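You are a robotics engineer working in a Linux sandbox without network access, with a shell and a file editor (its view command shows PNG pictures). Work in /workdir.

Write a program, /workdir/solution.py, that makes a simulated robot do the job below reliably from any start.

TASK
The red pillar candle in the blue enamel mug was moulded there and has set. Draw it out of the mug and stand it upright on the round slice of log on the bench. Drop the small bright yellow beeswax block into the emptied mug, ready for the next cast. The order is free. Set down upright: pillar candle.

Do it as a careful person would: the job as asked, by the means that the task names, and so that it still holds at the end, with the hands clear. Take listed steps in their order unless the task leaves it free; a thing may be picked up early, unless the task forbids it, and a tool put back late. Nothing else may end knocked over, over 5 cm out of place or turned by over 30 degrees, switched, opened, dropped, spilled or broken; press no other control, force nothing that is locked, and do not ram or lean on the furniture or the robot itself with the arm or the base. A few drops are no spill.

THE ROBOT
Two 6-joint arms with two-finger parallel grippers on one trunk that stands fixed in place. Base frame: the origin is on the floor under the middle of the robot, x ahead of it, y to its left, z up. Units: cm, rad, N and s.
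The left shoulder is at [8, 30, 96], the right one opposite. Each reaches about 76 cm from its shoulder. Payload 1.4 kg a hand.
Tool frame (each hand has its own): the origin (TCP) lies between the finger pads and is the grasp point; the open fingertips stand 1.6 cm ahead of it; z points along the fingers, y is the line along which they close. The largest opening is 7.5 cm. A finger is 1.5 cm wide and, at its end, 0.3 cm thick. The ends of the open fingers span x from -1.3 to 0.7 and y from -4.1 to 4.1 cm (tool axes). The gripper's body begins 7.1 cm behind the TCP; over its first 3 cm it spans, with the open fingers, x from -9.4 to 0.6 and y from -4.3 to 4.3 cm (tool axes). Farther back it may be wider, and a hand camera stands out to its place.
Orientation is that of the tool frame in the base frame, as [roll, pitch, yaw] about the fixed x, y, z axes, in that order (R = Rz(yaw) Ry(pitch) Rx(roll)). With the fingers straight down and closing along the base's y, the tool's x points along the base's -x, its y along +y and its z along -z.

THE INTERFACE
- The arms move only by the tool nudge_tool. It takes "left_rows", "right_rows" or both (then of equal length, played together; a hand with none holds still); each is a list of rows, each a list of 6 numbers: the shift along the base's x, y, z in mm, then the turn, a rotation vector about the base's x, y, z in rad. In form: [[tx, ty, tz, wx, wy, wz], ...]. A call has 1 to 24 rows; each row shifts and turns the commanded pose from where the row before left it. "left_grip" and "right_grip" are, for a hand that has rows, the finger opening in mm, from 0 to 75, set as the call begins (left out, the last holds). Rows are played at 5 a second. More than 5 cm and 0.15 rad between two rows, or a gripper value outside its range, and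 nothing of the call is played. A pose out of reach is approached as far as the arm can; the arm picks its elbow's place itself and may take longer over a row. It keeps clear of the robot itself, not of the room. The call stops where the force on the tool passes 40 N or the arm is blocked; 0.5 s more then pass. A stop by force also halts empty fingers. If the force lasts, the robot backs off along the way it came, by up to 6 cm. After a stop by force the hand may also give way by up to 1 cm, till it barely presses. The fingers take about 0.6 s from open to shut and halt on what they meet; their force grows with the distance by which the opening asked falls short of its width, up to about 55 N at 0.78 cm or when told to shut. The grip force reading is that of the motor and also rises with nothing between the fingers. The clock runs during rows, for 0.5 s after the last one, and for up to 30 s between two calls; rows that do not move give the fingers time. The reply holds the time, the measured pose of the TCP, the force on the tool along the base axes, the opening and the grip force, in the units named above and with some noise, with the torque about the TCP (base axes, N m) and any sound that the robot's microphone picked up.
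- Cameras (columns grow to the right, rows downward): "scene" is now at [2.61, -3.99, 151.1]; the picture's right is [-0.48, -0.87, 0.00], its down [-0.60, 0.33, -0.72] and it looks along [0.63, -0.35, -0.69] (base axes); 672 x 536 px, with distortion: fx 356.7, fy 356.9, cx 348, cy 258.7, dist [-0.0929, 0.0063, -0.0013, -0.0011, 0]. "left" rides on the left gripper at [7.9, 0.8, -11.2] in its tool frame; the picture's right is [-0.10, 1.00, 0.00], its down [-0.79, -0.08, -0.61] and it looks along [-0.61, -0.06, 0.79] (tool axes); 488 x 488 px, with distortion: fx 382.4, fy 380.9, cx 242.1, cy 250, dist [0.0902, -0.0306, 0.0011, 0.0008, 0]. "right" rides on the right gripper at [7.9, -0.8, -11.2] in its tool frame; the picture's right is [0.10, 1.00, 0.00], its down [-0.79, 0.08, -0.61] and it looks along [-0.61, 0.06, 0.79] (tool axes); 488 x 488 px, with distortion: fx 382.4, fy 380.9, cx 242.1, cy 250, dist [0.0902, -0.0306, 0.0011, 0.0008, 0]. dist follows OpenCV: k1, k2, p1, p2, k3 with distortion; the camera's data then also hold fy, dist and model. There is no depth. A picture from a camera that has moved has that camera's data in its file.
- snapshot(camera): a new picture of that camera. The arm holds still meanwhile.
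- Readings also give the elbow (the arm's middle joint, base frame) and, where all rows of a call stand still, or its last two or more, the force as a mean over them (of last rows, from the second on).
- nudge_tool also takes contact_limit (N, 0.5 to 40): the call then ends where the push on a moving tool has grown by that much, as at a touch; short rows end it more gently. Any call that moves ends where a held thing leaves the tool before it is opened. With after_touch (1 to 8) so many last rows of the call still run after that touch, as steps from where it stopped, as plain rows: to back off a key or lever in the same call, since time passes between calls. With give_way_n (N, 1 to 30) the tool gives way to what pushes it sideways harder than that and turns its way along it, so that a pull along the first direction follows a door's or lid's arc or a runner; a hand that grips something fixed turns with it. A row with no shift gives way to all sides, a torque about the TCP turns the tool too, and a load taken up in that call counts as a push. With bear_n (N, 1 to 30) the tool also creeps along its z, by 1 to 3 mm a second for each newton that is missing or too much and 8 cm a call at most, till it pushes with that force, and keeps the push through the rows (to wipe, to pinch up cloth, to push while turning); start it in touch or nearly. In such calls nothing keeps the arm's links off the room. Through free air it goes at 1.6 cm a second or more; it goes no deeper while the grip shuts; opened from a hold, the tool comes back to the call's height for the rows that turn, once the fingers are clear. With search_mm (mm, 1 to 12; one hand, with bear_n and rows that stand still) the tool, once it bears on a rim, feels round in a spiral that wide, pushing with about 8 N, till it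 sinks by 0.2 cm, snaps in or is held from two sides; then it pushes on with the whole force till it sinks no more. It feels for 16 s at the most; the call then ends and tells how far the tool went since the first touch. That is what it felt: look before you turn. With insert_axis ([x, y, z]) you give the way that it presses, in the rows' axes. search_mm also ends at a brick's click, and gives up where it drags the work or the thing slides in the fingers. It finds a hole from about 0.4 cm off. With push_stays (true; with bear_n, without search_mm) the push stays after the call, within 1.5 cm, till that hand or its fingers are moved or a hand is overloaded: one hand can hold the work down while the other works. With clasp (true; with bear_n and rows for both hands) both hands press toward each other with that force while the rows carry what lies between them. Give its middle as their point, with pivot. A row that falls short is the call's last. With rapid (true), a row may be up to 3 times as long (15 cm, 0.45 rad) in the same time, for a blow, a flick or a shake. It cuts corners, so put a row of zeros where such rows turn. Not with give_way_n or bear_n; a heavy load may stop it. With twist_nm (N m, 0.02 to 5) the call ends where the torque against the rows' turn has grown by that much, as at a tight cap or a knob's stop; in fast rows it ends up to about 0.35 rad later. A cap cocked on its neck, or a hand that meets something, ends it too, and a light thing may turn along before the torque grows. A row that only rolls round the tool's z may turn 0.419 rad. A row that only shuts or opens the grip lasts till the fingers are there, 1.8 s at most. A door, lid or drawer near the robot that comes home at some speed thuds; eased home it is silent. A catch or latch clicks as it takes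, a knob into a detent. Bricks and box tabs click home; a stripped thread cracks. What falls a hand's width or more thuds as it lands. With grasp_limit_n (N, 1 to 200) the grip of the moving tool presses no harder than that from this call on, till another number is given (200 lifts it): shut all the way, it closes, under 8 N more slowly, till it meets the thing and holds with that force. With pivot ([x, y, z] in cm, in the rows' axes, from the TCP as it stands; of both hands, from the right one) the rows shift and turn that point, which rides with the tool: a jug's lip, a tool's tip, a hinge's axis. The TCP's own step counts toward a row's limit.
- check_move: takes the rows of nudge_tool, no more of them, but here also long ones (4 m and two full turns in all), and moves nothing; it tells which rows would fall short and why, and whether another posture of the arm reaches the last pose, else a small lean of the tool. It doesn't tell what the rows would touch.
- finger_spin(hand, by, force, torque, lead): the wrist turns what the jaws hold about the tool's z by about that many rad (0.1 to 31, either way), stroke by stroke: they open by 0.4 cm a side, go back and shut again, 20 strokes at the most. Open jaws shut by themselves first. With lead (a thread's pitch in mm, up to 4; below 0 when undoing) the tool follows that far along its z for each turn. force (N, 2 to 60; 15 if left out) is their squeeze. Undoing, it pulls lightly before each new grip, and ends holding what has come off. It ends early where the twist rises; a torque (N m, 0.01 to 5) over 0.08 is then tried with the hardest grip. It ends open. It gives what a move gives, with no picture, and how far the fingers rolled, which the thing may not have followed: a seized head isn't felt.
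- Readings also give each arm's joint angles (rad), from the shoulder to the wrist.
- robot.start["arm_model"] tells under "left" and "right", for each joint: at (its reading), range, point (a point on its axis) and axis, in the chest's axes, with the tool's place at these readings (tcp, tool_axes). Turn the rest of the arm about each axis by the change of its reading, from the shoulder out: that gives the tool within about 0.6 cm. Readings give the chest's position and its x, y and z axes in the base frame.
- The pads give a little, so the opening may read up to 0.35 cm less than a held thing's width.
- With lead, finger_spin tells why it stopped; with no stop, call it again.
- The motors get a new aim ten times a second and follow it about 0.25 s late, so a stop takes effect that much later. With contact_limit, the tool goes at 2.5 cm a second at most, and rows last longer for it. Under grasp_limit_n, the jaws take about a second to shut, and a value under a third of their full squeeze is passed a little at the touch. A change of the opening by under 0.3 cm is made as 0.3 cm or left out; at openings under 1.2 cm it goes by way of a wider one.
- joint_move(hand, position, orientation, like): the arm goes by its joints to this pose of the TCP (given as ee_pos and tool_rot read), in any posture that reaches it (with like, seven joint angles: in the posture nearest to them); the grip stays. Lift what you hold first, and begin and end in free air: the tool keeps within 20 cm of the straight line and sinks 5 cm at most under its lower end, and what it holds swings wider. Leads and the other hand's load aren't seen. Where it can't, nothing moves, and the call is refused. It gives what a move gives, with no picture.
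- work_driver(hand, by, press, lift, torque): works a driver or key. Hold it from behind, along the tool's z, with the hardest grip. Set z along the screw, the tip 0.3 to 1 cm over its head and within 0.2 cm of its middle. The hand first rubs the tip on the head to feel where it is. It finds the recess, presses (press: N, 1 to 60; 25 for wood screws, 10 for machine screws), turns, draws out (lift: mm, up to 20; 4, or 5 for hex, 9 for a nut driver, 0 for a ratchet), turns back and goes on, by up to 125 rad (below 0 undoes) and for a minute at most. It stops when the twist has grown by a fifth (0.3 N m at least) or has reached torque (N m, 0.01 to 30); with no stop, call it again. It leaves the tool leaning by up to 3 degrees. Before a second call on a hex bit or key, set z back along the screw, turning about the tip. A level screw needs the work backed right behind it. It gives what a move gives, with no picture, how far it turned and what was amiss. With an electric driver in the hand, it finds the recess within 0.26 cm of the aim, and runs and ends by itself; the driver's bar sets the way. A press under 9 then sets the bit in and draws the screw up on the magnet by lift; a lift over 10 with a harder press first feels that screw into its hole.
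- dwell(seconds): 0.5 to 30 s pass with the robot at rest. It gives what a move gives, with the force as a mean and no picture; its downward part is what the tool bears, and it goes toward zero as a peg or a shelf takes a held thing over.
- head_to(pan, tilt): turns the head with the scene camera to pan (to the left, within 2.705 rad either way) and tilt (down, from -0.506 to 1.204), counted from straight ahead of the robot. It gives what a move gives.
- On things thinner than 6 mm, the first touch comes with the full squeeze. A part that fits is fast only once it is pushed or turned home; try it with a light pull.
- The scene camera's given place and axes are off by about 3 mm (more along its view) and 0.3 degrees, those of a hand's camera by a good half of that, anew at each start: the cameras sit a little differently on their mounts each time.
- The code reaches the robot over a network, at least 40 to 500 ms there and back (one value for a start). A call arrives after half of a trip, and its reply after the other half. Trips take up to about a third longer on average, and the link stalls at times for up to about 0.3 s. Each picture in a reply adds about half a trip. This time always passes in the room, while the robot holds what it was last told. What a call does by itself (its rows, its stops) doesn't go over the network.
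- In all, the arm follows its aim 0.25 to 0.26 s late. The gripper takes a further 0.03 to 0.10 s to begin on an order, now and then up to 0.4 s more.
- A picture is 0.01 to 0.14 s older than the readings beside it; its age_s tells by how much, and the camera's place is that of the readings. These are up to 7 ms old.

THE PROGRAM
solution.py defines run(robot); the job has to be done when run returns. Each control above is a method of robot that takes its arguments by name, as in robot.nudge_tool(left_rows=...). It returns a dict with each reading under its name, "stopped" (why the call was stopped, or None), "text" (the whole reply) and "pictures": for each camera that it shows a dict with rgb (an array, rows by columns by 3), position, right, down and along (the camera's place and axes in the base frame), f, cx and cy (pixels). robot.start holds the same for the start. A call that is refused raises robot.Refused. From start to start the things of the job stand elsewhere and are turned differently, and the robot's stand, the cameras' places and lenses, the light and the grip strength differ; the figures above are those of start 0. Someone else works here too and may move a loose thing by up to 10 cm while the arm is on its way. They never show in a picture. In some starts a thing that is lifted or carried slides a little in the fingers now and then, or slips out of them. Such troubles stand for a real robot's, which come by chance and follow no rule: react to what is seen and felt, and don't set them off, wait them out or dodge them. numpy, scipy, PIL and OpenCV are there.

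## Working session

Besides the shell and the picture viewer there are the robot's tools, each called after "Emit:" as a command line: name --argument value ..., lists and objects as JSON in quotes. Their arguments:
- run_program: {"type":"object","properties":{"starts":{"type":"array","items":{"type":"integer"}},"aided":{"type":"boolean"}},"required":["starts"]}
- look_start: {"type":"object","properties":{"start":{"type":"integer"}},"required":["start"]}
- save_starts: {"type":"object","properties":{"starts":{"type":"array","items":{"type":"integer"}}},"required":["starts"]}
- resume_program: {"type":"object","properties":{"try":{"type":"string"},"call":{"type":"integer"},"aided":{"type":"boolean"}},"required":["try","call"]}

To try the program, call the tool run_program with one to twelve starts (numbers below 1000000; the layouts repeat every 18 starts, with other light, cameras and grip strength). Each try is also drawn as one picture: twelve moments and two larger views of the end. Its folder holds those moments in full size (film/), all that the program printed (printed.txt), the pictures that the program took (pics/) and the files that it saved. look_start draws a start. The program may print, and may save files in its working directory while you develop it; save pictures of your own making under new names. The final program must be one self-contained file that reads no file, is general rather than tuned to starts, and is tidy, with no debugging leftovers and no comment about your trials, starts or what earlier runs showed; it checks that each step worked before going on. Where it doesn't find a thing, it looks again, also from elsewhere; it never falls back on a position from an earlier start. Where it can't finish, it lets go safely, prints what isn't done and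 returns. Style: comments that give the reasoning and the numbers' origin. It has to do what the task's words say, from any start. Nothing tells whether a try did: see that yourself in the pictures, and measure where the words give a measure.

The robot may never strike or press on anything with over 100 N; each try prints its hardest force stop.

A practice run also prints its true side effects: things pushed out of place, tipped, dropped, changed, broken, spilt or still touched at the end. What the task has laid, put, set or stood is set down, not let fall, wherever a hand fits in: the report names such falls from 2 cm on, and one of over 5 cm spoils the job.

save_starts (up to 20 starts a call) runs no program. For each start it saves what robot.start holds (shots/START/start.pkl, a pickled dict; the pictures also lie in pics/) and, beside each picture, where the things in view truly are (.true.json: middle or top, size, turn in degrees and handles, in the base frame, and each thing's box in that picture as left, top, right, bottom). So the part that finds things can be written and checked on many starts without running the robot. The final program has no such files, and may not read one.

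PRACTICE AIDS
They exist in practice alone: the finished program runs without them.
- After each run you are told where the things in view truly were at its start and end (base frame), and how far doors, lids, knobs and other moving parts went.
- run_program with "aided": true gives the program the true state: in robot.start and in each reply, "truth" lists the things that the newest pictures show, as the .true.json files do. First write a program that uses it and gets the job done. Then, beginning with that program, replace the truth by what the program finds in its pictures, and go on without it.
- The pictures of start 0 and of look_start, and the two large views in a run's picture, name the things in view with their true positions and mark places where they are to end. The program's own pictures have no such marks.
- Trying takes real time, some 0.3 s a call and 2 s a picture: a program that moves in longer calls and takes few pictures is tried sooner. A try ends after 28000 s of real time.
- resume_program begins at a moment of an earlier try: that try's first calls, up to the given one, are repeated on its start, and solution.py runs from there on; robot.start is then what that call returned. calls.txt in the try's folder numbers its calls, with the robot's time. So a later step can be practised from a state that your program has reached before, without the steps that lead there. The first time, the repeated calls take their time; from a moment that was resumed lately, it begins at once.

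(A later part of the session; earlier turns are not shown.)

Emit:
run_program --starts '[0,1,2,4,5,6,7,8,9,10,11,12]' --aided true

```text
start 0: the program ran to its end; ended at 101 s after 67 calls; force stops 0; side effects: none; picture: runs/008_start0/film.png
truly, at the start (base frame, cm): pillar candle middle [58.0, -23.1, 99.6], turned -90.0 degrees; plain log slice middle [59.9, -5.5, 92.7], turned 13.0 degrees; beeswax block middle [55.1, -35.5, 93.5], turned -56.0 degrees; enamel mug middle [59.9, -23.1, 96.3], turned 0.0 degrees; wicked candle jar middle [55.0, 12.9, 95.5], turned -90.0 degrees; old horseshoe middle [54.7, -58.0, 92.5], turned -90.0 degrees
truly, at the end (base frame, cm): pillar candle middle [60.4, -5.2, 100.4], turned -73.0 degrees; plain log slice middle [59.9, -5.5, 92.7], turned 13.0 degrees; beeswax block middle [57.1, -22.1, 95.6], turned 33.0 degrees; birdhouse front middle [55.0, 58.0, 92.9], turned 2.0 degrees; old horseshoe middle [54.7, -58.0, 92.5], turned -90.0 degrees; enamel mug middle [60.0, -23.0, 96.3], turned 0.0 degrees; wicked candle jar middle [55.0, 12.9, 95.5], turned -90.0 degrees; wire wheel switch middle [67.0, -70.0, 95.0], turned to -0.0 degrees (shut 0.0, open 50.0)
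truly, parts that move: wire wheel switch turns from 0 (shut) to 50 (open) degrees: -0 at the start, -0 to -0 on the way, -0 at the end; tumbler lid turns from 0 (shut) to 100 (open) degrees: -0 at the start, -0 to -0 on the way, -0 at the end; branding iron switch turns from 0 (shut) to 50 (open) degrees: -0 at the start, -0 to -0 on the way, -0 at the end; tumbler switch turns from 0 (shut) to 50 (open) degrees: 0 at the start, 0 to 0 on the way, 0 at the end; craft drawer slides from 0 (shut) to 420 (open) mm: 0 at the start, 0 to 0 on the way, 0 at the end; wax melter dial turns from 0 (shut) to 90 (open) degrees: 0 at the start, 0 to 0 on the way, 0 at the end; wax spigot turns from 0 (shut) to 80 (open) degrees: 0 at the start, 0 to 0 on the way, 0 at the end

start 1: the program crashed; ended at 58 s after 40 calls; force stops 0; side effects: camp mug tipped; camp mug was pushed out of place; picture: runs/008_start1/film.png
truly, at the start (base frame, cm): pillar candle middle [68.0, -2.0, 99.6], turned -90.0 degrees; plain log slice middle [74.0, 16.6, 92.7], turned 1.0 degrees; beeswax block middle [67.0, -16.4, 93.5], turned -6.0 degrees; wicked candle jar middle [65.0, 34.0, 95.5], turned -90.0 degrees; old horseshoe middle [64.7, -53.0, 92.5], turned -90.0 degrees; enamel mug middle [69.9, -2.0, 96.3], turned 0.0 degrees; birdhouse front middle [65.0, 63.0, 92.9], turned 2.0 degrees
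truly, at the end (base frame, cm): pillar candle middle [74.1, 16.7, 100.4], turned -90.0 degrees; plain log slice middle [74.0, 16.6, 92.7], turned 0.0 degrees; beeswax block middle [67.0, -16.4, 93.5], turned -6.0 degrees; camp mug top [70.3, 0.4, 96.0], turned -9.0 degrees; wax spigot middle [88.5, 23.1, 108.3], turned to 0.0 degrees (shut 0.0, open 80.0); enamel mug middle [72.5, 3.7, 95.2], turned -9.0 degrees; wax melter middle [97.0, 25.0, 104.0], turned -90.0 degrees; tumbler lid middle [97.5, -5.0, 107.2], turned to -0.0 degrees (shut 0.0, open 100.0); stone tumbler middle [99.2, -5.0, 99.9], turned -90.0 degrees; craft drawer middle [78.3, 6.0, 74.5], slid to 0.0 (shut 0.0, open 42.0); old horseshoe middle [64.7, -53.0, 92.5], turned -90.0 degrees; wax melter plug middle [119.6, 11.0, 106.0], turned -90.0 degrees
truly, parts that move: wax spigot turns from 0 (shut) to 80 (open) degrees: 0 at the start, 0 to 0 on the way, 0 at the end; tumbler lid turns from 0 (shut) to 100 (open) degrees: -0 at the start, -0 to -0 on the way, -0 at the end; wax melter dial turns from 0 (shut) to 90 (open) degrees: 0 at the start, 0 to 0 on the way, 0 at the end; craft drawer slides from 0 (shut) to 420 (open) mm: 0 at the start, 0 to 0 on the way, 0 at the end; branding iron switch turns from 0 (shut) to 50 (open) degrees: -0 at the start, -0 to -0 on the way, -0 at the end
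Traceback (most recent call last):
  File "solution.py", line 628, in move_candle
    self.note('scene', arm, self.robot.snapshot(camera='scene'))
                            ~~~~~~~~~~~~~~~~~~~^^^^^^^^^^^^^^^^
  File "solution.py", line 704, in f
    o=getattr(s.r,n)(**k); s.upd(o); s.n+=1
                           ~~~~~^^^
  File "solution.py", line 700, in upd
    if t['centre'][2]>85 or t['name']!='beeswax block': s.T[t['name']]=t
       ~^^^^^^^^^^
KeyError: 'centre'

During handling of the above exception, another exception occurred:

Traceback (most recent call last):
  File "solution.py", line 729, in run
    if apart(sc.candle,sc.log)>2: job.move_candle()
                                  ~~~~~~~~~~~~~~~^^
  File "solution.py", line 637, in move_candle
    arm.grip(OPEN)
    ~~~~~~~~^^^^^^
  File "solution.py", line 255, in grip
    self.play([self.posture] * 4, grip=width)
    ~~~~~~~~~^^^^^^^^^^^^^^^^^^^^^^^^^^^^^^^^
  File "solution.py", line 196, in play
    self.reading = self.robot.nudge_tool(**{self.side + "_rows": rows[first:first + 24]},
                   ~~~~~~~~~~~~~~~~~~~~~^^^^^^^^^^^^^^^^^^^^^^^^^^^^^^^^^^^^^^^^^^^^^^^^^
  File "solution.py", line 704, in f
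    o=getattr(s.r,n)(**k); s.upd(o); s.n+=1
                           ~~~~~^^^
  File "solution.py", line 700, in upd
    if t['centre'][2]>85 or t['name']!='beeswax block': s.T[t['name']]=t
       ~^^^^^^^^^^
KeyError: 'centre'

start 2: the program crashed; ended at 36 s after 26 calls; force stops 0; side effects: none; picture: runs/008_start2/film.png
truly, at the start (base frame, cm): pillar candle middle [66.3, -7.0, 99.6], turned -90.0 degrees; plain log slice middle [69.4, 11.8, 92.7], turned 158.0 degrees; beeswax block middle [60.9, -15.8, 93.5], turned -175.0 degrees; wicked candle jar middle [63.3, 29.0, 95.5], turned -90.0 degrees; beeswax block middle [68.5, -22.1, 73.0], turned -94.0 degrees; enamel mug middle [68.2, -7.0, 96.3], turned 0.0 degrees; birdhouse front middle [60.0, 63.0, 92.9], turned 2.0 degrees; electric branding iron middle [79.2, -33.0, 95.6], turned 0.0 degrees; craft drawer middle [73.3, 6.0, 74.5], slid to 0.0 (shut 0.0, open 42.0); branding iron switch middle [82.0, -33.0, 99.4], turned to -0.0 degrees (shut 0.0, open 50.0)
truly, at the end (base frame, cm): pillar candle middle [55.6, -0.3, 99.0], turned -80.0 degrees; plain log slice middle [69.4, 11.8, 92.7], turned 158.0 degrees; enamel mug middle [67.8, -6.3, 96.3], turned 4.0 degrees; wicked candle jar middle [63.3, 29.0, 95.5], turned -90.0 degrees; birdhouse front middle [60.0, 63.0, 92.9], turned 2.0 degrees; wax spigot middle [83.5, 23.1, 108.3], turned to 0.0 degrees (shut 0.0, open 80.0); tumbler lid middle [92.5, -5.0, 107.2], turned to -0.0 degrees (shut 0.0, open 100.0); wax melter dial middle [88.2, 18.2, 98.0], turned to 0.0 degrees (shut 0.0, open 90.0); craft drawer middle [73.3, 6.0, 74.5], slid to 0.0 (shut 0.0, open 42.0); stone tumbler middle [94.2, -5.0,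 99.9], turned -90.0 degrees; electric branding iron middle [79.2, -33.0, 95.6], turned 0.0 degrees
truly, parts that move: craft drawer slides from 0 (shut) to 420 (open) mm: 0 at the start, 0 to 0 on the way, 0 at the end; branding iron switch turns from 0 (shut) to 50 (open) degrees: -0 at the start, -0 to -0 on the way, -0 at the end; tumbler lid turns from 0 (shut) to 100 (open) degrees: -0 at the start, -0 to -0 on the way, -0 at the end; wax spigot turns from 0 (shut) to 80 (open) degrees: 0 at the start, 0 to 0 on the way, 0 at the end; wax melter dial turns from 0 (shut) to 90 (open) degrees: 0 at the start, 0 to 0 on the way, 0 at the end
Traceback (most recent call last):
  File "solution.py", line 625, in move_candle
    arm.play(path)
    ~~~~~~~~^^^^^^
  File "solution.py", line 196, in play
    self.reading = self.robot.nudge_tool(**{self.side + "_rows": rows[first:first + 24]},
                   ~~~~~~~~~~~~~~~~~~~~~^^^^^^^^^^^^^^^^^^^^^^^^^^^^^^^^^^^^^^^^^^^^^^^^^
  File "solution.py", line 704, in f
    o=getattr(s.r,n)(**k); s.upd(o); s.n+=1
                           ~~~~~^^^
  File "solution.py", line 700, in upd
    if t['centre'][2]>85 or t['name']!='beeswax block': s.T[t['name']]=t
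       ~^^^^^^^^^^
KeyError: 'centre'

During handling of the above exception, another exception occurred:

Traceback (most recent call last):
  File "solution.py", line 729, in run
    if apart(sc.candle,sc.log)>2: job.move_candle()
                                  ~~~~~~~~~~~~~~~^^
  File "solution.py", line 637, in move_candle
    arm.grip(OPEN)
    ~~~~~~~~^^^^^^
  File "solution.py", line 255, in grip
    self.play([self.posture] * 4, grip=width)
    ~~~~~~~~~^^^^^^^^^^^^^^^^^^^^^^^^^^^^^^^^
  File "solution.py", line 196, in play
    self.reading = self.robot.nudge_tool(**{self.side + "_rows": rows[first:first + 24]},
                   ~~~~~~~~~~~~~~~~~~~~~^^^^^^^^^^^^^^^^^^^^^^^^^^^^^^^^^^^^^^^^^^^^^^^^^
  File "solution.py", line 704, in f
    o=getattr(s.r,n)(**k); s.upd(o); s.n+=1
                           ~~~~~^^^
  File "solution.py", line 700, in upd
    if t['centre'][2]>85 or t['name']!='beeswax block': s.T[t['name']]=t
       ~^^^^^^^^^^
KeyError: 'centre'

start 4: the program crashed; ended at 46 s after 26 calls; force stops 0; side effects: log slice was pushed out of place; camp mug was pushed out of place; picture: runs/008_start4/film.png
truly, at the start (base frame, cm): pillar candle middle [70.4, -7.0, 99.6], turned -90.0 degrees; plain log slice middle [58.8, 9.8, 92.7], turned -162.0 degrees; beeswax block middle [59.0, -12.6, 93.5], turned -173.0 degrees; wicked candle jar middle [67.4, 29.0, 95.5], turned -90.0 degrees; beeswax block middle [68.6, 32.0, 73.0], turned -98.0 degrees; beeswax block middle [68.5, 23.1, 73.0], turned -100.0 degrees; beeswax block middle [68.5, -22.1, 73.0], turned -94.0 degrees; beeswax block middle [68.5, 41.1, 73.0], turned -100.0 degrees; birdhouse front middle [60.0, 63.0, 92.9], turned 2.0 degrees; enamel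 mug middle [72.3, -7.0, 96.3], turned 0.0 degrees; electric branding iron middle [79.2, -33.0, 95.6], turned 0.0 degrees; craft drawer middle [73.3, 6.0, 74.5], slid to 0.0 (shut 0.0, open 42.0)
truly, at the end (base frame, cm): pillar candle middle [60.1, 8.1, 99.6], turned -61.0 degrees; plain log slice middle [55.0, 15.2, 92.7], turned -154.0 degrees; enamel mug middle [62.3, 7.6, 96.3], turned -15.0 degrees; wicked candle jar middle [67.4, 29.0, 95.5], turned -90.0 degrees; wax spigot middle [83.5, 23.1, 108.3], turned to 0.0 degrees (shut 0.0, open 80.0); wax melter dial middle [88.2, 18.2, 98.0], turned to 0.0 degrees (shut 0.0, open 90.0); tumbler lid middle [92.5, -5.0, 107.2], turned to -0.0 degrees (shut 0.0, open 100.0); craft drawer middle [73.3, 6.0, 74.5], slid to 0.0 (shut 0.0, open 42.0); birdhouse front middle [60.0, 63.0, 92.9], turned 2.0 degrees; beeswax block middle [68.5, 23.1, 73.0], turned -100.0 degrees; stone tumbler middle [94.2, -5.0, 99.9], turned -90.0 degrees; wax melter middle [92.0, 25.0, 104.0], turned -90.0 degrees; beeswax block middle [68.6, 32.0, 73.0], turned -98.0 degrees
truly, parts that move: craft drawer slides from 0 (shut) to 420 (open) mm: 0 at the start, 0 to 0 on the way, 0 at the end; tumbler lid turns from 0 (shut) to 100 (open) degrees: -0 at the start, -0 to -0 on the way, -0 at the end; wax spigot turns from 0 (shut) to 80 (open) degrees: 0 at the start, 0 to 0 on the way, 0 at the end; wax melter dial turns from 0 (shut) to 90 (open) degrees: 0 at the start, 0 to 0 on the way, 0 at the end
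Traceback (most recent call last):
  File "solution.py", line 625, in move_candle
    arm.play(path)
    ~~~~~~~~^^^^^^
  File "solution.py", line 196, in play
    self.reading = self.robot.nudge_tool(**{self.side + "_rows": rows[first:first + 24]},
                   ~~~~~~~~~~~~~~~~~~~~~^^^^^^^^^^^^^^^^^^^^^^^^^^^^^^^^^^^^^^^^^^^^^^^^^
  File "solution.py", line 704, in f
    o=getattr(s.r,n)(**k); s.upd(o); s.n+=1
                           ~~~~~^^^
  File "solution.py", line 700, in upd
    if t['centre'][2]>85 or t['name']!='beeswax block': s.T[t['name']]=t
       ~^^^^^^^^^^
KeyError: 'centre'

During handling of the above exception, another exception occurred:

Traceback (most recent call last):
  File "solution.py", line 729, in run
    if apart(sc.candle,sc.log)>2: job.move_candle()
                                  ~~~~~~~~~~~~~~~^^
  File "solution.py", line 637, in move_candle
    arm.grip(OPEN)
    ~~~~~~~~^^^^^^
  File "solution.py", line 255, in grip
    self.play([self.posture] * 4, grip=width)
    ~~~~~~~~~^^^^^^^^^^^^^^^^^^^^^^^^^^^^^^^^
  File "solution.py", line 196, in play
    self.reading = self.robot.nudge_tool(**{self.side + "_rows": rows[first:first + 24]},
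                   ~~~~~~~~~~~~~~~~~~~~~^^^^^^^^^^^^^^^^^^^^^^^^^^^^^^^^^^^^^^^^^^^^^^^^^
  File "solution.py", line 704, in f
    o=getattr(s.r,n)(**k); s.upd(o); s.n+=1
                           ~~~~~^^^
  File "solution.py", line 700, in upd
    if t['centre'][2]>85 or t['name']!='beeswax block': s.T[t['name']]=t
       ~^^^^^^^^^^
KeyError: 'centre'

start 5: the program crashed; ended at 68 s after 46 calls; force stops 0; side effects: none; picture: runs/008_start5/film.png
truly, at the start (base frame, cm): pillar candle middle [63.0, -21.9, 99.6], turned -90.0 degrees; plain log slice middle [66.1, -0.7, 92.7], turned 32.0 degrees; beeswax block middle [54.4, -36.8, 93.5], turned -105.0 degrees; enamel mug middle [64.9, -21.9, 96.3], turned 0.0 degrees; wicked candle jar middle [60.0, 14.1, 95.5], turned -90.0 degrees; beeswax block middle [68.5, -27.1, 73.0], turned -94.0 degrees; beeswax block middle [68.6, 27.0, 73.0], turned -98.0 degrees; beeswax block middle [68.5, 36.1, 73.0], turned -100.0 degrees; beeswax block middle [68.4, -18.2, 73.0], turned -90.0 degrees; beeswax block middle [68.5, 18.1, 73.0], turned -100.0 degrees; electric branding iron middle [79.2, -38.0, 95.6], turned 0.0 degrees
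truly, at the end (base frame, cm): pillar candle middle [66.0, -0.7, 100.4], turned -72.0 degrees; plain log slice middle [66.1, -0.7, 92.7], turned 32.0 degrees; beeswax block middle [54.4, -36.8, 93.5], turned -105.0 degrees; camp mug top [63.0, -21.9, 92.6], turned 0.0 degrees; enamel mug middle [64.9, -21.9, 96.3], turned 0.0 degrees; old horseshoe middle [59.7, -58.0, 92.5], turned -90.0 degrees; electric branding iron middle [79.2, -38.0, 95.6], turned 0.0 degrees; birdhouse front middle [60.0, 58.0, 92.9], turned 2.0 degrees; birch block middle [60.0, 78.0, 94.5], turned -86.0 degrees
truly, parts that move: tumbler lid turns from 0 (shut) to 100 (open) degrees: -0 at the start, -0 to -0 on the way, -0 at the end; branding iron switch turns from 0 (shut) to 50 (open) degrees: -0 at the start, -0 to -0 on the way, -0 at the end; tumbler switch turns from 0 (shut) to 50 (open) degrees: 0 at the start, 0 to 0 on the way, 0 at the end; craft drawer slides from 0 (shut) to 420 (open) mm: 0 at the start, 0 to 0 on the way, 0 at the end; wax melter dial turns from 0 (shut) to 90 (open) degrees: 0 at the start, 0 to 0 on the way, 0 at the end; wax spigot turns from 0 (shut) to 80 (open) degrees: 0 at the start, 0 to 0 on the way, 0 at the end
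Traceback (most recent call last):
  File "solution.py", line 730, in run
    elif apart(sc.block.centre,sc.mug)>3: job.move_block()
                                          ~~~~~~~~~~~~~~^^
  File "solution.py", line 650, in move_block
    self.note('block', arm, arm.look())
                            ~~~~~~~~^^
  File "solution.py", line 258, in look
    return View(self.robot.snapshot(camera=self.side)["pictures"][self.side])
                ~~~~~~~~~~~~~~~~~~~^^^^^^^^^^^^^^^^^^
  File "solution.py", line 704, in f
    o=getattr(s.r,n)(**k); s.upd(o); s.n+=1
                           ~~~~~^^^
  File "solution.py", line 700, in upd
    if t['centre'][2]>85 or t['name']!='beeswax block': s.T[t['name']]=t
       ~^^^^^^^^^^
KeyError: 'centre'

start 6: the program crashed; ended at 64 s after 42 calls; force stops 0; side effects: none; picture: runs/008_start6/film.png
truly, at the start (base frame, cm): pillar candle middle [63.0, -10.7, 99.6], turned -90.0 degrees; plain log slice middle [67.3, 8.7, 92.7], turned 163.0 degrees; beeswax block middle [57.1, -34.3, 93.5], turned 131.0 degrees; wicked candle jar middle [60.0, 25.3, 95.5], turned -90.0 degrees; enamel mug middle [64.9, -10.7, 96.3], turned 0.0 degrees; craft drawer middle [73.3, 11.0, 74.5], slid to 0.0 (shut 0.0, open 42.0); electric branding iron middle [79.2, -28.0, 95.6], turned 0.0 degrees; birdhouse front middle [60.0, 68.0, 92.9], turned 2.0 degrees
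truly, at the end (base frame, cm): pillar candle middle [55.9, -0.2, 99.0], turned -77.0 degrees; plain log slice middle [67.3, 8.7, 92.7], turned 163.0 degrees; beeswax block middle [57.1, -34.3, 93.5], turned 131.0 degrees; camp mug top [63.0, -10.7, 92.6], turned 1.0 degrees; enamel mug middle [64.9, -10.6, 96.3], turned 1.0 degrees; wicked candle jar middle [60.0, 25.3, 95.5], turned -90.0 degrees; old horseshoe middle [59.7, -48.0, 92.5], turned -90.0 degrees; tumbler switch middle [84.0, 0.5, 95.6], turned to 0.0 degrees (shut 0.0, open 50.0); craft drawer middle [73.3, 11.0, 74.5], slid to 0.0 (shut 0.0, open 42.0); polish slurry jug middle [61.0, -75.8, 96.0], turned -90.0 degrees; wire wheel switch middle [72.0, -60.0, 95.0], turned to -0.0 degrees (shut 0.0, open 50.0); wax spigot middle [83.5, 28.1, 108.3], turned to 0.0 degrees (shut 0.0, open 80.0)
truly, parts that move: craft drawer slides from 0 (shut) to 420 (open) mm: 0 at the start, 0 to 0 on the way, 0 at the end; wire wheel switch turns from 0 (shut) to 50 (open) degrees: -0 at the start, -0 to -0 on the way, -0 at the end; tumbler lid turns from 0 (shut) to 100 (open) degrees: -0 at the start, -0 to -0 on the way, -0 at the end; branding iron switch turns from 0 (shut) to 50 (open) degrees: -0 at the start, -0 to -0 on the way, -0 at the end; wax melter dial turns from 0 (shut) to 90 (open) degrees: 0 at the start, 0 to 0 on the way, 0 at the end; wax spigot turns from 0 (shut) to 80 (open) degrees: 0 at the start, 0 to 0 on the way, 0 at the end; tumbler switch turns from 0 (shut) to 50 (open) degrees: 0 at the start, 0 to 0 on the way, 0 at the end
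Traceback (most recent call last):
  File "solution.py", line 729, in run
    if apart(sc.candle,sc.log)>2: job.move_candle()
                                  ~~~~~~~~~~~~~~~^^
  File "solution.py", line 609, in move_candle
    self.note('candle', arm, arm.look())
                             ~~~~~~~~^^
  File "solution.py", line 258, in look
    return View(self.robot.snapshot(camera=self.side)["pictures"][self.side])
                ~~~~~~~~~~~~~~~~~~~^^^^^^^^^^^^^^^^^^
  File "solution.py", line 704, in f
    o=getattr(s.r,n)(**k); s.upd(o); s.n+=1
                           ~~~~~^^^
  File "solution.py", line 700, in upd
    if t['centre'][2]>85 or t['name']!='beeswax block': s.T[t['name']]=t
       ~^^^^^^^^^^
KeyError: 'centre'

start 7: the program ran to its end; ended at 107 s after 54 calls; force stops 0; side effects: none; picture: runs/008_start7/film.png
truly, at the start (base frame, cm): pillar candle middle [63.0, -12.3, 99.6], turned -90.0 degrees; plain log slice middle [59.4, 3.8, 92.7], turned -24.0 degrees; beeswax block middle [58.5, -34.0, 93.5], turned 51.0 degrees; wicked candle jar middle [60.0, 23.7, 95.5], turned -90.0 degrees; enamel mug middle [64.9, -12.3, 96.3], turned 0.0 degrees; beeswax block middle [68.5, 28.1, 73.0], turned -100.0 degrees; beeswax block middle [68.6, 37.0, 73.0], turned -98.0 degrees; beeswax block middle [68.3, 19.2, 73.0], turned -97.0 degrees; craft drawer middle [73.3, 11.0, 74.5], slid to 0.0 (shut 0.0, open 42.0); electric branding iron middle [79.2, -28.0, 95.6], turned 0.0 degrees; birdhouse front middle [60.0, 68.0, 92.9], turned 2.0 degrees; branding iron switch middle [82.0, -28.0, 99.4], turned to -0.0 degrees (shut 0.0, open 50.0); wire wheel switch middle [72.0, -60.0, 95.0], turned to -0.0 degrees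 (shut 0.0, open 50.0)
truly, at the end (base frame, cm): pillar candle middle [60.0, 4.5, 100.4], turned -71.0 degrees; plain log slice middle [59.4, 3.8, 92.7], turned -24.0 degrees; beeswax block middle [58.5, -34.0, 93.5], turned 51.0 degrees; old horseshoe middle [59.7, -48.0, 92.5], turned -90.0 degrees; birdhouse front middle [60.0, 68.0, 92.9], turned 2.0 degrees; wicked candle jar middle [60.0, 23.7, 95.5], turned -90.0 degrees; polish slurry jug middle [61.0, -75.8, 96.0], turned -90.0 degrees; wire wheel switch middle [72.0, -60.0, 95.0], turned to -0.0 degrees (shut 0.0, open 50.0)
truly, parts that move: craft drawer slides from 0 (shut) to 420 (open) mm: 0 at the start, 0 to 0 on the way, 0 at the end; branding iron switch turns from 0 (shut) to 50 (open) degrees: -0 at the start, -0 to -0 on the way, -0 at the end; wire wheel switch turns from 0 (shut) to 50 (open) degrees: -0 at the start, -0 to -0 on the way, -0 at the end; tumbler switch turns from 0 (shut) to 50 (open) degrees: 0 at the start, 0 to 0 on the way, 0 at the end; tumbler lid turns from 0 (shut) to 100 (open) degrees: -0 at the start, -0 to -0 on the way, -0 at the end; wax melter dial turns from 0 (shut) to 90 (open) degrees: 0 at the start, 0 to 0 on the way, 0 at the end; wax spigot turns from 0 (shut) to 80 (open) degrees: 0 at the start, 0 to 0 on the way, 0 at the end; wire brush wheel turns from 0 (shut) to 360 (open) degrees: 0 at the start, 0 to 0 on the way, 0 at the end

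start 8: the program crashed; ended at 32 s after 22 calls; force stops 0; side effects: none; picture: runs/008_start8/film.png
truly, at the start (base frame, cm): pillar candle middle [59.2, -12.0, 99.6], turned -90.0 degrees; plain log slice middle [67.9, 13.4, 92.7], turned -24.0 degrees; beeswax block middle [55.5, -24.1, 93.5], turned 80.0 degrees; wicked candle jar middle [56.2, 24.0, 95.5], turned -90.0 degrees; enamel mug middle [61.1, -12.0, 96.3], turned 0.0 degrees; beeswax block middle [68.5, -27.1, 73.0], turned -94.0 degrees; beeswax block middle [68.6, 27.0, 73.0], turned -98.0 degrees; beeswax block middle [68.5, 36.1, 73.0], turned -100.0 degrees; birdhouse front middle [60.0, 58.0, 92.9], turned 2.0 degrees; beeswax block middle [68.4, -18.2, 73.0], turned -90.0 degrees; old horseshoe middle [59.7, -58.0, 92.5], turned -90.0 degrees; electric branding iron middle [79.2, -38.0, 95.6], turned 0.0 degrees
truly, at the end (base frame, cm): pillar candle middle [57.5, -11.2, 99.6], turned -92.0 degrees; plain log slice middle [67.9, 13.4, 92.7], turned -24.0 degrees; beeswax block middle [55.5, -24.1, 93.5], turned 80.0 degrees; enamel mug middle [59.8, -11.3, 96.3], turned 0.0 degrees; tumbler lid middle [92.5, -10.0, 107.2], turned to -0.0 degrees (shut 0.0, open 100.0); old horseshoe middle [59.7, -58.0, 92.5], turned -90.0 degrees; branding iron switch middle [82.0, -38.0, 99.4], turned to -0.0 degrees (shut 0.0, open 50.0); electric branding iron middle [79.2, -38.0, 95.6], turned 0.0 degrees; stone tumbler middle [94.2, -10.0, 99.9], turned -90.0 degrees; craft drawer middle [73.3, 1.0, 74.5], slid to 0.0 (shut 0.0, open 42.0); wicked candle jar middle [56.2, 24.0, 95.5], turned -90.0 degrees; wax spigot middle [83.5, 18.1, 108.3], turned to 0.0 degrees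 (shut 0.0, open 80.0); wax melter dial middle [88.2, 13.2, 98.0], turned to 0.0 degrees (shut 0.0, open 90.0)
truly, parts that move: wax spigot turns from 0 (shut) to 80 (open) degrees: 0 at the start, 0 to 0 on the way, 0 at the end; craft drawer slides from 0 (shut) to 420 (open) mm: 0 at the start, 0 to 0 on the way, 0 at the end; tumbler lid turns from 0 (shut) to 100 (open) degrees: -0 at the start, -0 to -0 on the way, -0 at the end; wax melter dial turns from 0 (shut) to 90 (open) degrees: 0 at the start, 0 to 0 on the way, 0 at the end; tumbler switch turns from 0 (shut) to 50 (open) degrees: 0 at the start, 0 to 0 on the way, 0 at the end; branding iron switch turns from 0 (shut) to 50 (open) degrees: -0 at the start, -0 to -0 on the way, -0 at the end
Traceback (most recent call last):
  File "solution.py", line 618, in move_candle
    arm.glide(*candle_grip(at_height(foot, z), heading, plan.pitch, plan.below), step=0.8)
    ~~~~~~~~~^^^^^^^^^^^^^^^^^^^^^^^^^^^^^^^^^^^^^^^^^^^^^^^^^^^^^^^^^^^^^^^^^^^^^^^^^^^^^
  File "solution.py", line 232, in glide
    self.play(path, **changes)
    ~~~~~~~~~^^^^^^^^^^^^^^^^^
  File "solution.py", line 196, in play
    self.reading = self.robot.nudge_tool(**{self.side + "_rows": rows[first:first + 24]},
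                   ~~~~~~~~~~~~~~~~~~~~~^^^^^^^^^^^^^^^^^^^^^^^^^^^^^^^^^^^^^^^^^^^^^^^^^
  File "solution.py", line 704, in f
    o=getattr(s.r,n)(**k); s.upd(o); s.n+=1
                           ~~~~~^^^
  File "solution.py", line 700, in upd
    if t['centre'][2]>85 or t['name']!='beeswax block': s.T[t['name']]=t
       ~^^^^^^^^^^
KeyError: 'centre'

During handling of the above exception, another exception occurred:

Traceback (most recent call last):
  File "solution.py", line 729, in run
    if apart(sc.candle,sc.log)>2: job.move_candle()
                                  ~~~~~~~~~~~~~~~^^
  File "solution.py", line 637, in move_candle
    arm.grip(OPEN)
    ~~~~~~~~^^^^^^
  File "solution.py", line 255, in grip
    self.play([self.posture] * 4, grip=width)
    ~~~~~~~~~^^^^^^^^^^^^^^^^^^^^^^^^^^^^^^^^
  File "solution.py", line 196, in play
    self.reading = self.robot.nudge_tool(**{self.side + "_rows": rows[first:first + 24]},
                   ~~~~~~~~~~~~~~~~~~~~~^^^^^^^^^^^^^^^^^^^^^^^^^^^^^^^^^^^^^^^^^^^^^^^^^
  File "solution.py", line 704, in f
    o=getattr(s.r,n)(**k); s.upd(o); s.n+=1
                           ~~~~~^^^
  File "solution.py", line 700, in upd
    if t['centre'][2]>85 or t['name']!='beeswax block': s.T[t['name']]=t
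       ~^^^^^^^^^^
KeyError: 'centre'

start 9: the program ran to its end; ended at 186 s after 112 calls; force stops 0; side effects: none; picture: runs/008_start9/film.png
truly, at the start (base frame, cm): pillar candle middle [63.0, -18.8, 99.6], turned -90.0 degrees; plain log slice middle [71.1, 3.0, 92.7], turned 80.0 degrees; beeswax block middle [55.7, -28.3, 93.5], turned 82.0 degrees; wicked candle jar middle [60.0, 17.2, 95.5], turned -90.0 degrees; enamel mug middle [64.9, -18.8, 96.3], turned 0.0 degrees; beeswax block middle [68.6, 27.0, 73.0], turned -98.0 degrees; beeswax block middle [68.5, 36.1, 73.0], turned -100.0 degrees; beeswax block middle [68.5, 18.1, 73.0], turned -100.0 degrees; electric branding iron middle [79.2, -38.0, 95.6], turned 0.0 degrees
truly, at the end (base frame, cm): pillar candle middle [70.8, 2.8, 100.4], turned -62.0 degrees; plain log slice middle [71.1, 3.0, 92.7], turned 80.0 degrees; beeswax block middle [62.3, -20.0, 95.6], turned -12.0 degrees; birdhouse front middle [60.0, 58.0, 92.9], turned 2.0 degrees; old horseshoe middle [59.7, -58.0, 92.5], turned -90.0 degrees; birch block middle [60.0, 78.0, 94.5], turned -86.0 degrees; wicked candle jar middle [60.0, 17.2, 95.5], turned -90.0 degrees; enamel mug middle [64.8, -18.9, 96.3], turned 0.0 degrees
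truly, parts that move: tumbler lid turns from 0 (shut) to 100 (open) degrees: -0 at the start, -0 to -0 on the way, -0 at the end; craft drawer slides from 0 (shut) to 420 (open) mm: 0 at the start, 0 to 0 on the way, 0 at the end; branding iron switch turns from 0 (shut) to 50 (open) degrees: -0 at the start, -0 to -0 on the way, -0 at the end; wax melter dial turns from 0 (shut) to 90 (open) degrees: 0 at the start, 0 to 0 on the way, 0 at the end; wax spigot turns from 0 (shut) to 80 (open) degrees: 0 at the start, 0 to 0 on the way, 0 at the end

start 10: the program crashed; ended at 65 s after 48 calls; force stops 0; side effects: none; picture: runs/008_start10/film.png
truly, at the start (base frame, cm): pillar candle middle [63.0, -13.8, 99.6], turned -90.0 degrees; plain log slice middle [60.2, 5.1, 92.7], turned -35.0 degrees; wicked candle jar middle [60.0, 22.2, 95.5], turned -90.0 degrees; enamel mug middle [64.9, -13.8, 96.3], turned 0.0 degrees; beeswax block middle [68.5, -22.1, 73.0], turned -94.0 degrees; birdhouse front middle [60.0, 63.0, 92.9], turned 2.0 degrees; electric branding iron middle [79.2, -33.0, 95.6], turned 0.0 degrees; craft drawer middle [73.3, 6.0, 74.5], slid to 0.0 (shut 0.0, open 42.0); branding iron switch middle [82.0, -33.0, 99.4], turned to -0.0 degrees (shut 0.0, open 50.0)
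truly, at the end (base frame, cm): pillar candle middle [59.9, 5.4, 100.4], turned -72.0 degrees; plain log slice middle [60.2, 5.1, 92.7], turned -35.0 degrees; beeswax block middle [53.2, -36.8, 93.5], turned 60.0 degrees; camp mug top [63.0, -13.8, 92.6], turned 0.0 degrees; old horseshoe middle [59.7, -53.0, 92.5], turned -90.0 degrees; enamel mug middle [64.9, -13.8, 96.3], turned 0.0 degrees; electric branding iron middle [79.2, -33.0, 95.6], turned 0.0 degrees; branding iron switch middle [82.0, -33.0, 99.4], turned to -0.0 degrees (shut 0.0, open 50.0); birdhouse front middle [60.0, 63.0, 92.9], turned 2.0 degrees; wicked candle jar middle [60.0, 22.2, 95.5], turned -90.0 degrees
truly, parts that move: craft drawer slides from 0 (shut) to 420 (open) mm: 0 at the start, 0 to 0 on the way, 0 at the end; branding iron switch turns from 0 (shut) to 50 (open) degrees: -0 at the start, -0 to -0 on the way, -0 at the end; tumbler lid turns from 0 (shut) to 100 (open) degrees: -0 at the start, -0 to -0 on the way, -0 at the end; wax melter dial turns from 0 (shut) to 90 (open) degrees: 0 at the start, 0 to 0 on the way, 0 at the end; wax spigot turns from 0 (shut) to 80 (open) degrees: 0 at the start, 0 to 0 on the way, 0 at the end; wire wheel switch turns from 0 (shut) to 50 (open) degrees: -0 at the start, -0 to -0 on the way, -0 at the end
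Traceback (most recent call last):
  File "solution.py", line 730, in run
    elif apart(sc.block.centre,sc.mug)>3: job.move_block()
                                          ~~~~~~~~~~~~~~^^
  File "solution.py", line 650, in move_block
    self.note('block', arm, arm.look())
                            ~~~~~~~~^^
  File "solution.py", line 258, in look
    return View(self.robot.snapshot(camera=self.side)["pictures"][self.side])
                ~~~~~~~~~~~~~~~~~~~^^^^^^^^^^^^^^^^^^
  File "solution.py", line 704, in f
    o=getattr(s.r,n)(**k); s.upd(o); s.n+=1
                           ~~~~~^^^
  File "solution.py", line 700, in upd
    if t['centre'][2]>85 or t['name']!='beeswax block': s.T[t['name']]=t
       ~^^^^^^^^^^
KeyError: 'centre'

start 11: the program ran to its end; ended at 121 s after 58 calls; force stops 0; side effects: none; picture: runs/008_start11/film.png
truly, at the start (base frame, cm): pillar candle middle [59.0, -12.0, 99.6], turned -90.0 degrees; plain log slice middle [55.6, 1.8, 92.7], turned -103.0 degrees; beeswax block middle [57.9, -28.5, 93.5], turned 54.0 degrees; wicked candle jar middle [56.0, 24.0, 95.5], turned -90.0 degrees; enamel mug middle [60.9, -12.0, 96.3], turned 0.0 degrees; beeswax block middle [68.6, 27.0, 73.0], turned -98.0 degrees; beeswax block middle [68.5, 36.1, 73.0], turned -100.0 degrees; birdhouse front middle [60.0, 58.0, 92.9], turned 2.0 degrees; beeswax block middle [68.5, 18.1, 73.0], turned -100.0 degrees; electric branding iron middle [79.2, -38.0, 95.6], turned 0.0 degrees
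truly, at the end (base frame, cm): pillar candle middle [56.3, 1.5, 100.4], turned -77.0 degrees; plain log slice middle [55.6, 1.8, 92.7], turned -103.0 degrees; beeswax block middle [57.9, -28.5, 93.5], turned 54.0 degrees; old horseshoe middle [59.7, -58.0, 92.5], turned -90.0 degrees; birdhouse front middle [60.0, 58.0, 92.9], turned 2.0 degrees; wicked candle jar middle [56.0, 24.0, 95.5], turned -90.0 degrees; birch block middle [60.0, 78.0, 94.5], turned -86.0 degrees
truly, parts that move: craft drawer slides from 0 (shut) to 420 (open) mm: 0 at the start, 0 to 0 on the way, 0 at the end; tumbler lid turns from 0 (shut) to 100 (open) degrees: -0 at the start, -0 to -0 on the way, -0 at the end; wax spigot turns from 0 (shut) to 80 (open) degrees: 0 at the start, 0 to 0 on the way, 0 at the end; wax melter dial turns from 0 (shut) to 90 (open) degrees: 0 at the start, 0 to 0 on the way, 0 at the end

start 12: the program ran to its end; ended at 138 s after 108 calls; force stops 0; side effects: none; picture: runs/008_start12/film.png
truly, at the start (base frame, cm): pillar candle middle [63.0, -14.5, 99.6], turned -90.0 degrees; plain log slice middle [70.4, 9.6, 92.7], turned 0.0 degrees; beeswax block middle [55.6, -39.4, 93.5], turned -134.0 degrees; wicked candle jar middle [60.0, 21.5, 95.5], turned -90.0 degrees; enamel mug middle [64.9, -14.5, 96.3], turned 0.0 degrees; beeswax block middle [68.6, 32.0, 73.0], turned -98.0 degrees; beeswax block middle [68.5, 23.1, 73.0], turned -100.0 degrees; beeswax block middle [68.5, -22.1, 73.0], turned -94.0 degrees; beeswax block middle [68.5, 41.1, 73.0], turned -100.0 degrees; electric branding iron middle [79.2, -33.0, 95.6], turned 0.0 degrees; branding iron switch middle [82.0, -33.0, 99.4], turned to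 -0.0 degrees (shut 0.0, open 50.0); craft drawer middle [73.3, 6.0, 74.5], slid to 0.0 (shut 0.0, open 42.0)
truly, at the end (base frame, cm): pillar candle middle [70.3, 9.1, 100.4], turned -62.0 degrees; plain log slice middle [70.4, 9.6, 92.7], turned 0.0 degrees; beeswax block middle [61.7, -14.2, 95.6], turned -155.0 degrees; old horseshoe middle [59.7, -53.0, 92.5], turned -90.0 degrees; birdhouse front middle [60.0, 63.0, 92.9], turned 2.0 degrees; wicked candle jar middle [60.0, 21.5, 95.5], turned -90.0 degrees
truly, parts that move: branding iron switch turns from 0 (shut) to 50 (open) degrees: -0 at the start, -0 to -0 on the way, -0 at the end; craft drawer slides from 0 (shut) to 420 (open) mm: 0 at the start, 0 to 0 on the way, 0 at the end; tumbler switch turns from 0 (shut) to 50 (open) degrees: 0 at the start, 0 to 0 on the way, 0 at the end; tumbler lid turns from 0 (shut) to 100 (open) degrees: -0 at the start, -0 to -0 on the way, -0 at the end; wax melter dial turns from 0 (shut) to 90 (open) degrees: 0 at the start, 0 to 0 on the way, 0 at the end; wax spigot turns from 0 (shut) to 80 (open) degrees: 0 at the start, 0 to 0 on the way, 0 at the end; wire wheel switch turns from 0 (shut) to 50 (open) degrees: -0 at the start, -0 to -0 on the way, -0 at the end; wire brush wheel turns from 0 (shut) to 360 (open) degrees: 0 at the start, 0 to 0 on the way, 0 at the end
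```

```bash
cd /workdir; for s in 0 1 2 4 7 8 9 11 12; do echo == $s; cat runs/008_start$s/out.txt | cut -c1-210; done
```

```text
== 0
4 survey C [58.0, -23.1, 99.6] 0 M [59.9, -23.1, 96.3] B ([55.1, -35.5, 93.5], -56.0, 0) L [59.9, -5.5]
15 candle held r [ 58.75 -22.97 103.33] w 6.32 C [58.0, -23.0, 99.6] 0 M [59.9, -23.1, 96.3] B ([55.1, -35.5, 93.5], -56.0, 0) L [59.9, -5.5]
24 candle held r [ 58.83 -23.05 113.15] w 6.29 C [58.1, -23.0, 109.3] 0 M [59.9, -23.1, 96.3] B ([55.1, -35.5, 93.5], -56.0, 0) L [59.9, -5.5]
27 candle held r [ 60.74  -5.3  106.66] w 6.29 C [60.0, -5.4, 102.7] 1 M [59.9, -23.1, 96.3] B ([55.1, -35.5, 93.5], -56.0, 0) L [59.9, -5.5]
32 candle down r [ 60.89  -5.12 104.25] w 6.29 C [60.3, -5.2, 100.5] 1 M [59.9, -23.1, 96.3] B ([55.1, -35.5, 93.5], -56.0, 0) L [59.9, -5.5]
38 survey C [60.4, -5.2, 100.4] 0 M [59.9, -23.1, 96.3] B ([55.1, -35.5, 93.5], -56.0, 0) L [59.9, -5.5]
block plan 3.6 6.2 [-0.34  0.   -0.94] 9.0 False
48 block held r [ 55.84 -36.54  94.21] w 3.57 C [60.4, -5.2, 100.4] 0 M [59.9, -23.1, 96.3] B ([55.2, -35.4, 93.5], -56.0, 1) L [59.9, -5.5]
67 survey C [60.4, -5.2, 100.4] 0 M [60.0, -23.0, 96.3] B ([57.1, -22.1, 95.6], 33.0, 90) L [59.9, -5.5]
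DONE
== 1
4 survey C [68.0, -2.0, 99.6] 0 M [69.9, -2.0, 96.3] B ([67.0, -16.4, 93.5], -6.0, 0) L [74.0, 16.6]
20 candle held l [ 68.88  -2.18 103.56] w 6.24 C [68.4, -2.4, 99.7] 3 M [70.3, -2.1, 96.3] B ([67.0, -16.4, 93.5], -6.0, 0) L [74.0, 16.6]
34 candle held l [ 68.82  -2.44 112.46] w 6.24 C [68.0, -2.9, 108.6] 3 M [69.9, -2.4, 96.3] B ([67.0, -16.4, 93.5], -6.0, 0) L [74.0, 16.6]
38 candle held l [ 74.84  16.42 106.44] w 6.24 C [74.1, 16.0, 102.4] 3 M [72.5, 3.7, 95.2] B ([67.0, -16.4, 93.5], -6.0, 0) L [74.0, 16.6]
== 2
4 survey C [66.3, -7.0, 99.6] 0 M [68.2, -7.0, 96.3] B ([60.9, -15.8, 93.5], -175.0, 0) L [69.4, 11.8]
16 candle held r [ 67.18  -6.6  103.49] w 6.37 C [66.3, -7.0, 99.6] 0 M [68.2, -7.0, 96.3] B ([60.9, -15.8, 93.5], -175.0, 0) L [69.4, 11.8]
23 candle held r [ 67.03  -6.72 113.19] w 6.34 C [66.2, -7.1, 109.1] 1 M [68.2, -7.0, 96.3] B ([60.9, -15.8, 93.5], -175.0, 0) L [69.4, 11.8]
== 4
4 survey C [70.4, -7.0, 99.6] 0 M [72.3, -7.0, 96.3] B ([59.0, -12.6, 93.5], -173.0, 0) L [58.8, 9.8]
16 candle held r [ 71.07  -6.84 104.37] w 6.19 C [70.4, -7.0, 99.7] 1 M [72.3, -7.0, 96.3] B ([59.0, -12.6, 93.5], -173.0, 0) L [58.8, 9.8]
23 candle held r [ 71.24  -6.92 113.94] w 6.19 C [70.6, -7.2, 109.0] 2 M [72.3, -7.0, 96.3] B ([59.0, -12.6, 93.5], -173.0, 0) L [58.8, 9.8]
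== 7
4 survey C [63.0, -12.3, 99.6] 0 M [64.9, -12.3, 96.3] B ([58.5, -34.0, 93.5], 51.0, 0) L [59.4, 3.8]
16 candle held r [ 63.76 -12.06 103.46] w 6.26 C [63.0, -12.2, 99.6] 1 M [64.9, -12.3, 96.3] B ([58.5, -34.0, 93.5], 51.0, 0) L [59.4, 3.8]
22 candle held r [ 63.88 -12.2  113.12] w 6.26 C [63.1, -12.2, 109.2] 0 M [64.9, -12.3, 96.3] B ([58.5, -34.0, 93.5], 51.0, 0) L [59.4, 3.8]
26 candle held r [ 60.18   4.2  106.88] w 6.23 C [59.4, 4.1, 102.6] 0 M [64.9, -12.3, 96.3] B ([58.5, -34.0, 93.5], 51.0, 0) L [59.4, 3.8]
31 candle down r [ 60.53   4.31 104.65] w 6.23 C [59.8, 4.4, 100.5] 2 M [64.9, -12.3, 96.3] B ([58.5, -34.0, 93.5], 51.0, 0) L [59.4, 3.8]
37 survey C [60.0, 4.5, 100.4] 0 M [64.9, -12.3, 96.3] B ([58.5, -34.0, 93.5], 51.0, 0) L [59.4, 3.8]
block plan 3.6 6.2 [-0.53  0.   -0.85] 5.0 False
setback a pose is out of the right arm's reach
40 survey C [60.0, 4.5, 100.4] 0 M [64.9, -12.3, 96.3] B ([58.5, -34.0, 93.5], 51.0, 0) L [59.4, 3.8]
block plan 3.6 6.2 [-0.53  0.   -0.85] 5.0 False
setback a pose is out of the right arm's reach
43 survey C [60.0, 4.5, 100.4] 0 M [64.9, -12.3, 96.3] B ([58.5, -34.0, 93.5], 51.0, 0) L [59.4, 3.8]
block plan 3.6 6.2 [-0.53  0.   -0.85] 5.0 False
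setback a pose is out of the right arm's reach
46 survey C [60.0, 4.5, 100.4] 0 M [64.9, -12.3, 96.3] B ([58.5, -34.0, 93.5], 51.0, 0) L [59.4, 3.8]
block plan 3.6 6.2 [-0.53  0.   -0.85] 5.0 False
setback a pose is out of the right arm's reach
49 survey C [60.0, 4.5, 100.4] 0 M [64.9, -12.3, 96.3] B ([58.5, -34.0, 93.5], 51.0, 0) L [59.4, 3.8]
block plan 3.6 6.2 [-0.53  0.   -0.85] 5.0 False
setback a pose is out of the right arm's reach
52 survey C [60.0, 4.5, 100.4] 0 M [64.9, -12.3, 96.3] B ([58.5, -34.0, 93.5], 51.0, 0) L [59.4, 3.8]
block plan 3.6 6.2 [-0.53  0.   -0.85] 5.0 False
setback a pose is out of the right arm's reach
== 8
4 survey C [59.2, -12.0, 99.6] 0 M [61.1, -12.0, 96.3] B ([55.5, -24.1, 93.5], 80.0, 0) L [67.9, 13.4]
16 candle held l [ 59.93 -12.43 103.28] w 6.19 C [59.2, -11.9, 99.7] 3 M [61.0, -12.0, 96.3] B ([55.5, -24.1, 93.5], 80.0, 0) L [67.9, 13.4]
== 9
4 survey C [63.0, -18.8, 99.6] 0 M [64.9, -18.8, 96.3] B ([55.7, -28.3, 93.5], 82.0, 0) L [71.1, 3.0]
17 candle held r [ 63.77 -18.57 103.29] w 6.19 C [63.0, -18.8, 99.7] 2 M [64.9, -18.8, 96.3] B ([55.7, -28.3, 93.5], 82.0, 0) L [71.1, 3.0]
23 candle held r [ 63.7  -18.48 113.09] w 6.19 C [62.9, -18.7, 109.3] 2 M [64.9, -18.8, 96.3] B ([55.7, -28.3, 93.5], 82.0, 0) L [71.1, 3.0]
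26 candle held r [ 56.23   0.7  106.61] w 6.19 C [55.7, -0.1, 102.7] 3 M [64.9, -18.8, 96.3] B ([55.7, -28.3, 93.5], 82.0, 0) L [71.1, 3.0]
33 candle down r [ 56.58   0.62 102.91] w 6.19 C [56.1, 0.0, 99.1] 3 M [64.9, -18.8, 96.3] B ([55.7, -28.3, 93.5], 82.0, 0) L [71.1, 3.0]
39 survey C [56.3, -0.2, 99.0] 0 M [64.9, -18.8, 96.3] B ([55.7, -28.3, 93.5], 82.0, 0) L [71.1, 3.0]
53 candle held l [ 57.17  -0.5  102.71] w 6.26 C [56.3, -0.3, 99.1] 1 M [64.9, -18.8, 96.3] B ([55.7, -28.3, 93.5], 82.0, 0) L [71.1, 3.0]
59 candle held l [ 57.04  -0.58 106.67] w 6.26 C [56.1, -0.3, 102.7] 1 M [64.9, -18.8, 96.3] B ([55.7, -28.3, 93.5], 82.0, 0) L [71.1, 3.0]
64 candle held l [ 71.85   2.73 106.76] w 6.26 C [70.8, 2.6, 102.8] 1 M [64.9, -18.8, 96.3] B ([55.7, -28.3, 93.5], 82.0, 0) L [71.1, 3.0]
73 candle down l [ 71.72   2.81 104.21] w 6.26 C [70.8, 2.8, 100.4] 1 M [64.9, -18.8, 96.3] B ([55.7, -28.3, 93.5], 82.0, 0) L [71.1, 3.0]
79 survey C [70.8, 2.8, 100.4] 0 M [64.9, -18.8, 96.3] B ([55.7, -28.3, 93.5], 82.0, 0) L [71.1, 3.0]
block plan 3.6 6.2 [-0.27 -0.2  -0.94] 13.0 False
94 block held r [ 55.83 -27.02  94.9 ] w 3.53 C [70.8, 2.8, 100.4] 0 M [64.9, -18.8, 96.3] B ([55.9, -28.3, 93.8], 86.0, 9) L [71.1, 3.0]
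112 survey C [70.8, 2.8, 100.4] 0 M [64.8, -18.9, 96.3] B ([62.3, -20.0, 95.6], -12.0, 90) L [71.1, 3.0]
DONE
== 11
4 survey C [59.0, -12.0, 99.6] 0 M [60.9, -12.0, 96.3] B ([57.9, -28.5, 93.5], 54.0, 0) L [55.6, 1.8]
16 candle held r [ 59.77 -11.57 103.52] w 6.21 C [59.1, -12.3, 99.6] 0 M [60.9, -12.0, 96.3] B ([57.9, -28.5, 93.5], 54.0, 0) L [55.6, 1.8]
26 candle held r [ 59.75 -11.76 112.67] w 6.21 C [59.0, -12.3, 108.6] 1 M [60.9, -12.0, 96.3] B ([57.9, -28.5, 93.5], 54.0, 0) L [55.6, 1.8]
30 candle held r [ 56.46   2.27 107.  ] w 6.21 C [56.0, 1.2, 102.7] 1 M [60.9, -12.0, 96.3] B ([57.9, -28.5, 93.5], 54.0, 0) L [55.6, 1.8]
35 candle down r [ 56.62   2.39 104.61] w 6.21 C [56.2, 1.4, 100.5] 1 M [60.9, -12.0, 96.3] B ([57.9, -28.5, 93.5], 54.0, 0) L [55.6, 1.8]
41 survey C [56.3, 1.5, 100.4] 0 M [60.9, -12.0, 96.3] B ([57.9, -28.5, 93.5], 54.0, 0) L [55.6, 1.8]
block plan 3.6 6.2 [-0.47  0.   -0.88] 5.0 False
setback a pose is out of the right arm's reach
44 survey C [56.3, 1.5, 100.4] 0 M [60.9, -12.0, 96.3] B ([57.9, -28.5, 93.5], 54.0, 0) L [55.6, 1.8]
block plan 3.6 6.2 [-0.47  0.   -0.88] 5.0 False
setback a pose is out of the right arm's reach
47 survey C [56.3, 1.5, 100.4] 0 M [60.9, -12.0, 96.3] B ([57.9, -28.5, 93.5], 54.0, 0) L [55.6, 1.8]
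block plan 3.6 6.2 [-0.47  0.   -0.88] 5.0 False
setback a pose is out of the right arm's reach
50 survey C [56.3, 1.5, 100.4] 0 M [60.9, -12.0, 96.3] B ([57.9, -28.5, 93.5], 54.0, 0) L [55.6, 1.8]
block plan 3.6 6.2 [-0.47  0.   -0.88] 5.0 False
setback a pose is out of the right arm's reach
53 survey C [56.3, 1.5, 100.4] 0 M [60.9, -12.0, 96.3] B ([57.9, -28.5, 93.5], 54.0, 0) L [55.6, 1.8]
block plan 3.6 6.2 [-0.47  0.   -0.88] 5.0 False
setback a pose is out of the right arm's reach
56 survey C [56.3, 1.5, 100.4] 0 M [60.9, -12.0, 96.3] B ([57.9, -28.5, 93.5], 54.0, 0) L [55.6, 1.8]
block plan 3.6 6.2 [-0.47  0.   -0.88] 5.0 False
setback a pose is out of the right arm's reach
== 12
4 survey C [63.0, -14.5, 99.6] 0 M [64.9, -14.5, 96.3] B ([55.6, -39.4, 93.5], -134.0, 0) L [70.4, 9.6]
16 candle held r [ 63.85 -14.18 103.6 ] w 6.22 C [63.0, -14.5, 99.6] 0 M [64.9, -14.5, 96.3] B ([55.6, -39.4, 93.5], -134.0, 0) L [70.4, 9.6]
23 candle held r [ 63.76 -14.2  113.08] w 6.22 C [62.8, -14.6, 108.9] 1 M [64.9, -14.5, 96.3] B ([55.6, -39.4, 93.5], -134.0, 0) L [70.4, 9.6]
28 candle held r [ 56.47   0.37 106.72] w 6.22 C [55.5, 0.1, 102.4] 1 M [64.9, -14.5, 96.3] B ([55.6, -39.4, 93.5], -134.0, 0) L [70.4, 9.6]
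34 candle down r [ 56.45   0.61 103.14] w 6.22 C [55.7, 0.2, 99.0] 1 M [64.9, -14.5, 96.3] B ([55.6, -39.4, 93.5], -134.0, 0) L [70.4, 9.6]
40 survey C [55.8, 0.2, 99.0] 0 M [64.9, -14.5, 96.3] B ([55.6, -39.4, 93.5], -134.0, 0) L [70.4, 9.6]
53 candle held l [ 56.73  -0.16 102.99] w 6.42 C [55.8, 0.0, 99.1] 1 M [64.9, -14.5, 96.3] B ([55.6, -39.4, 93.5], -134.0, 0) L [70.4, 9.6]
59 candle held l [ 56.53  -0.25 106.3 ] w 6.4 C [55.5, -0.1, 102.1] 1 M [64.9, -14.5, 96.3] B ([55.6, -39.4, 93.5], -134.0, 0) L [70.4, 9.6]
64 candle held l [ 71.24   9.46 106.58] w 6.4 C [70.1, 9.1, 102.5] 1 M [64.9, -14.5, 96.3] B ([55.6, -39.4, 93.5], -134.0, 0) L [70.4, 9.6]
73 candle down l [ 71.27   9.33 104.32] w 6.38 C [70.3, 9.1, 100.4] 0 M [64.9, -14.5, 96.3] B ([55.6, -39.4, 93.5], -134.0, 0) L [70.4, 9.6]
79 survey C [70.3, 9.1, 100.4] 0 M [64.9, -14.5, 96.3] B ([55.6, -39.4, 93.5], -134.0, 0) L [70.4, 9.6]
block plan 3.6 6.2 [-0.47  0.   -0.88] 9.0 False
90 block held r [ 56.45 -38.36  93.96] w 3.53 C [70.3, 9.1, 100.4] 0 M [64.9, -14.5, 96.3] B ([55.5, -39.4, 93.5], -133.0, 0) L [70.4, 9.6]
108 survey C [70.3, 9.1, 100.4] 0 M [64.8, -14.5, 96.3] B ([61.7, -14.2, 95.6], -155.0, 90) L [70.4, 9.6]
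DONE
```

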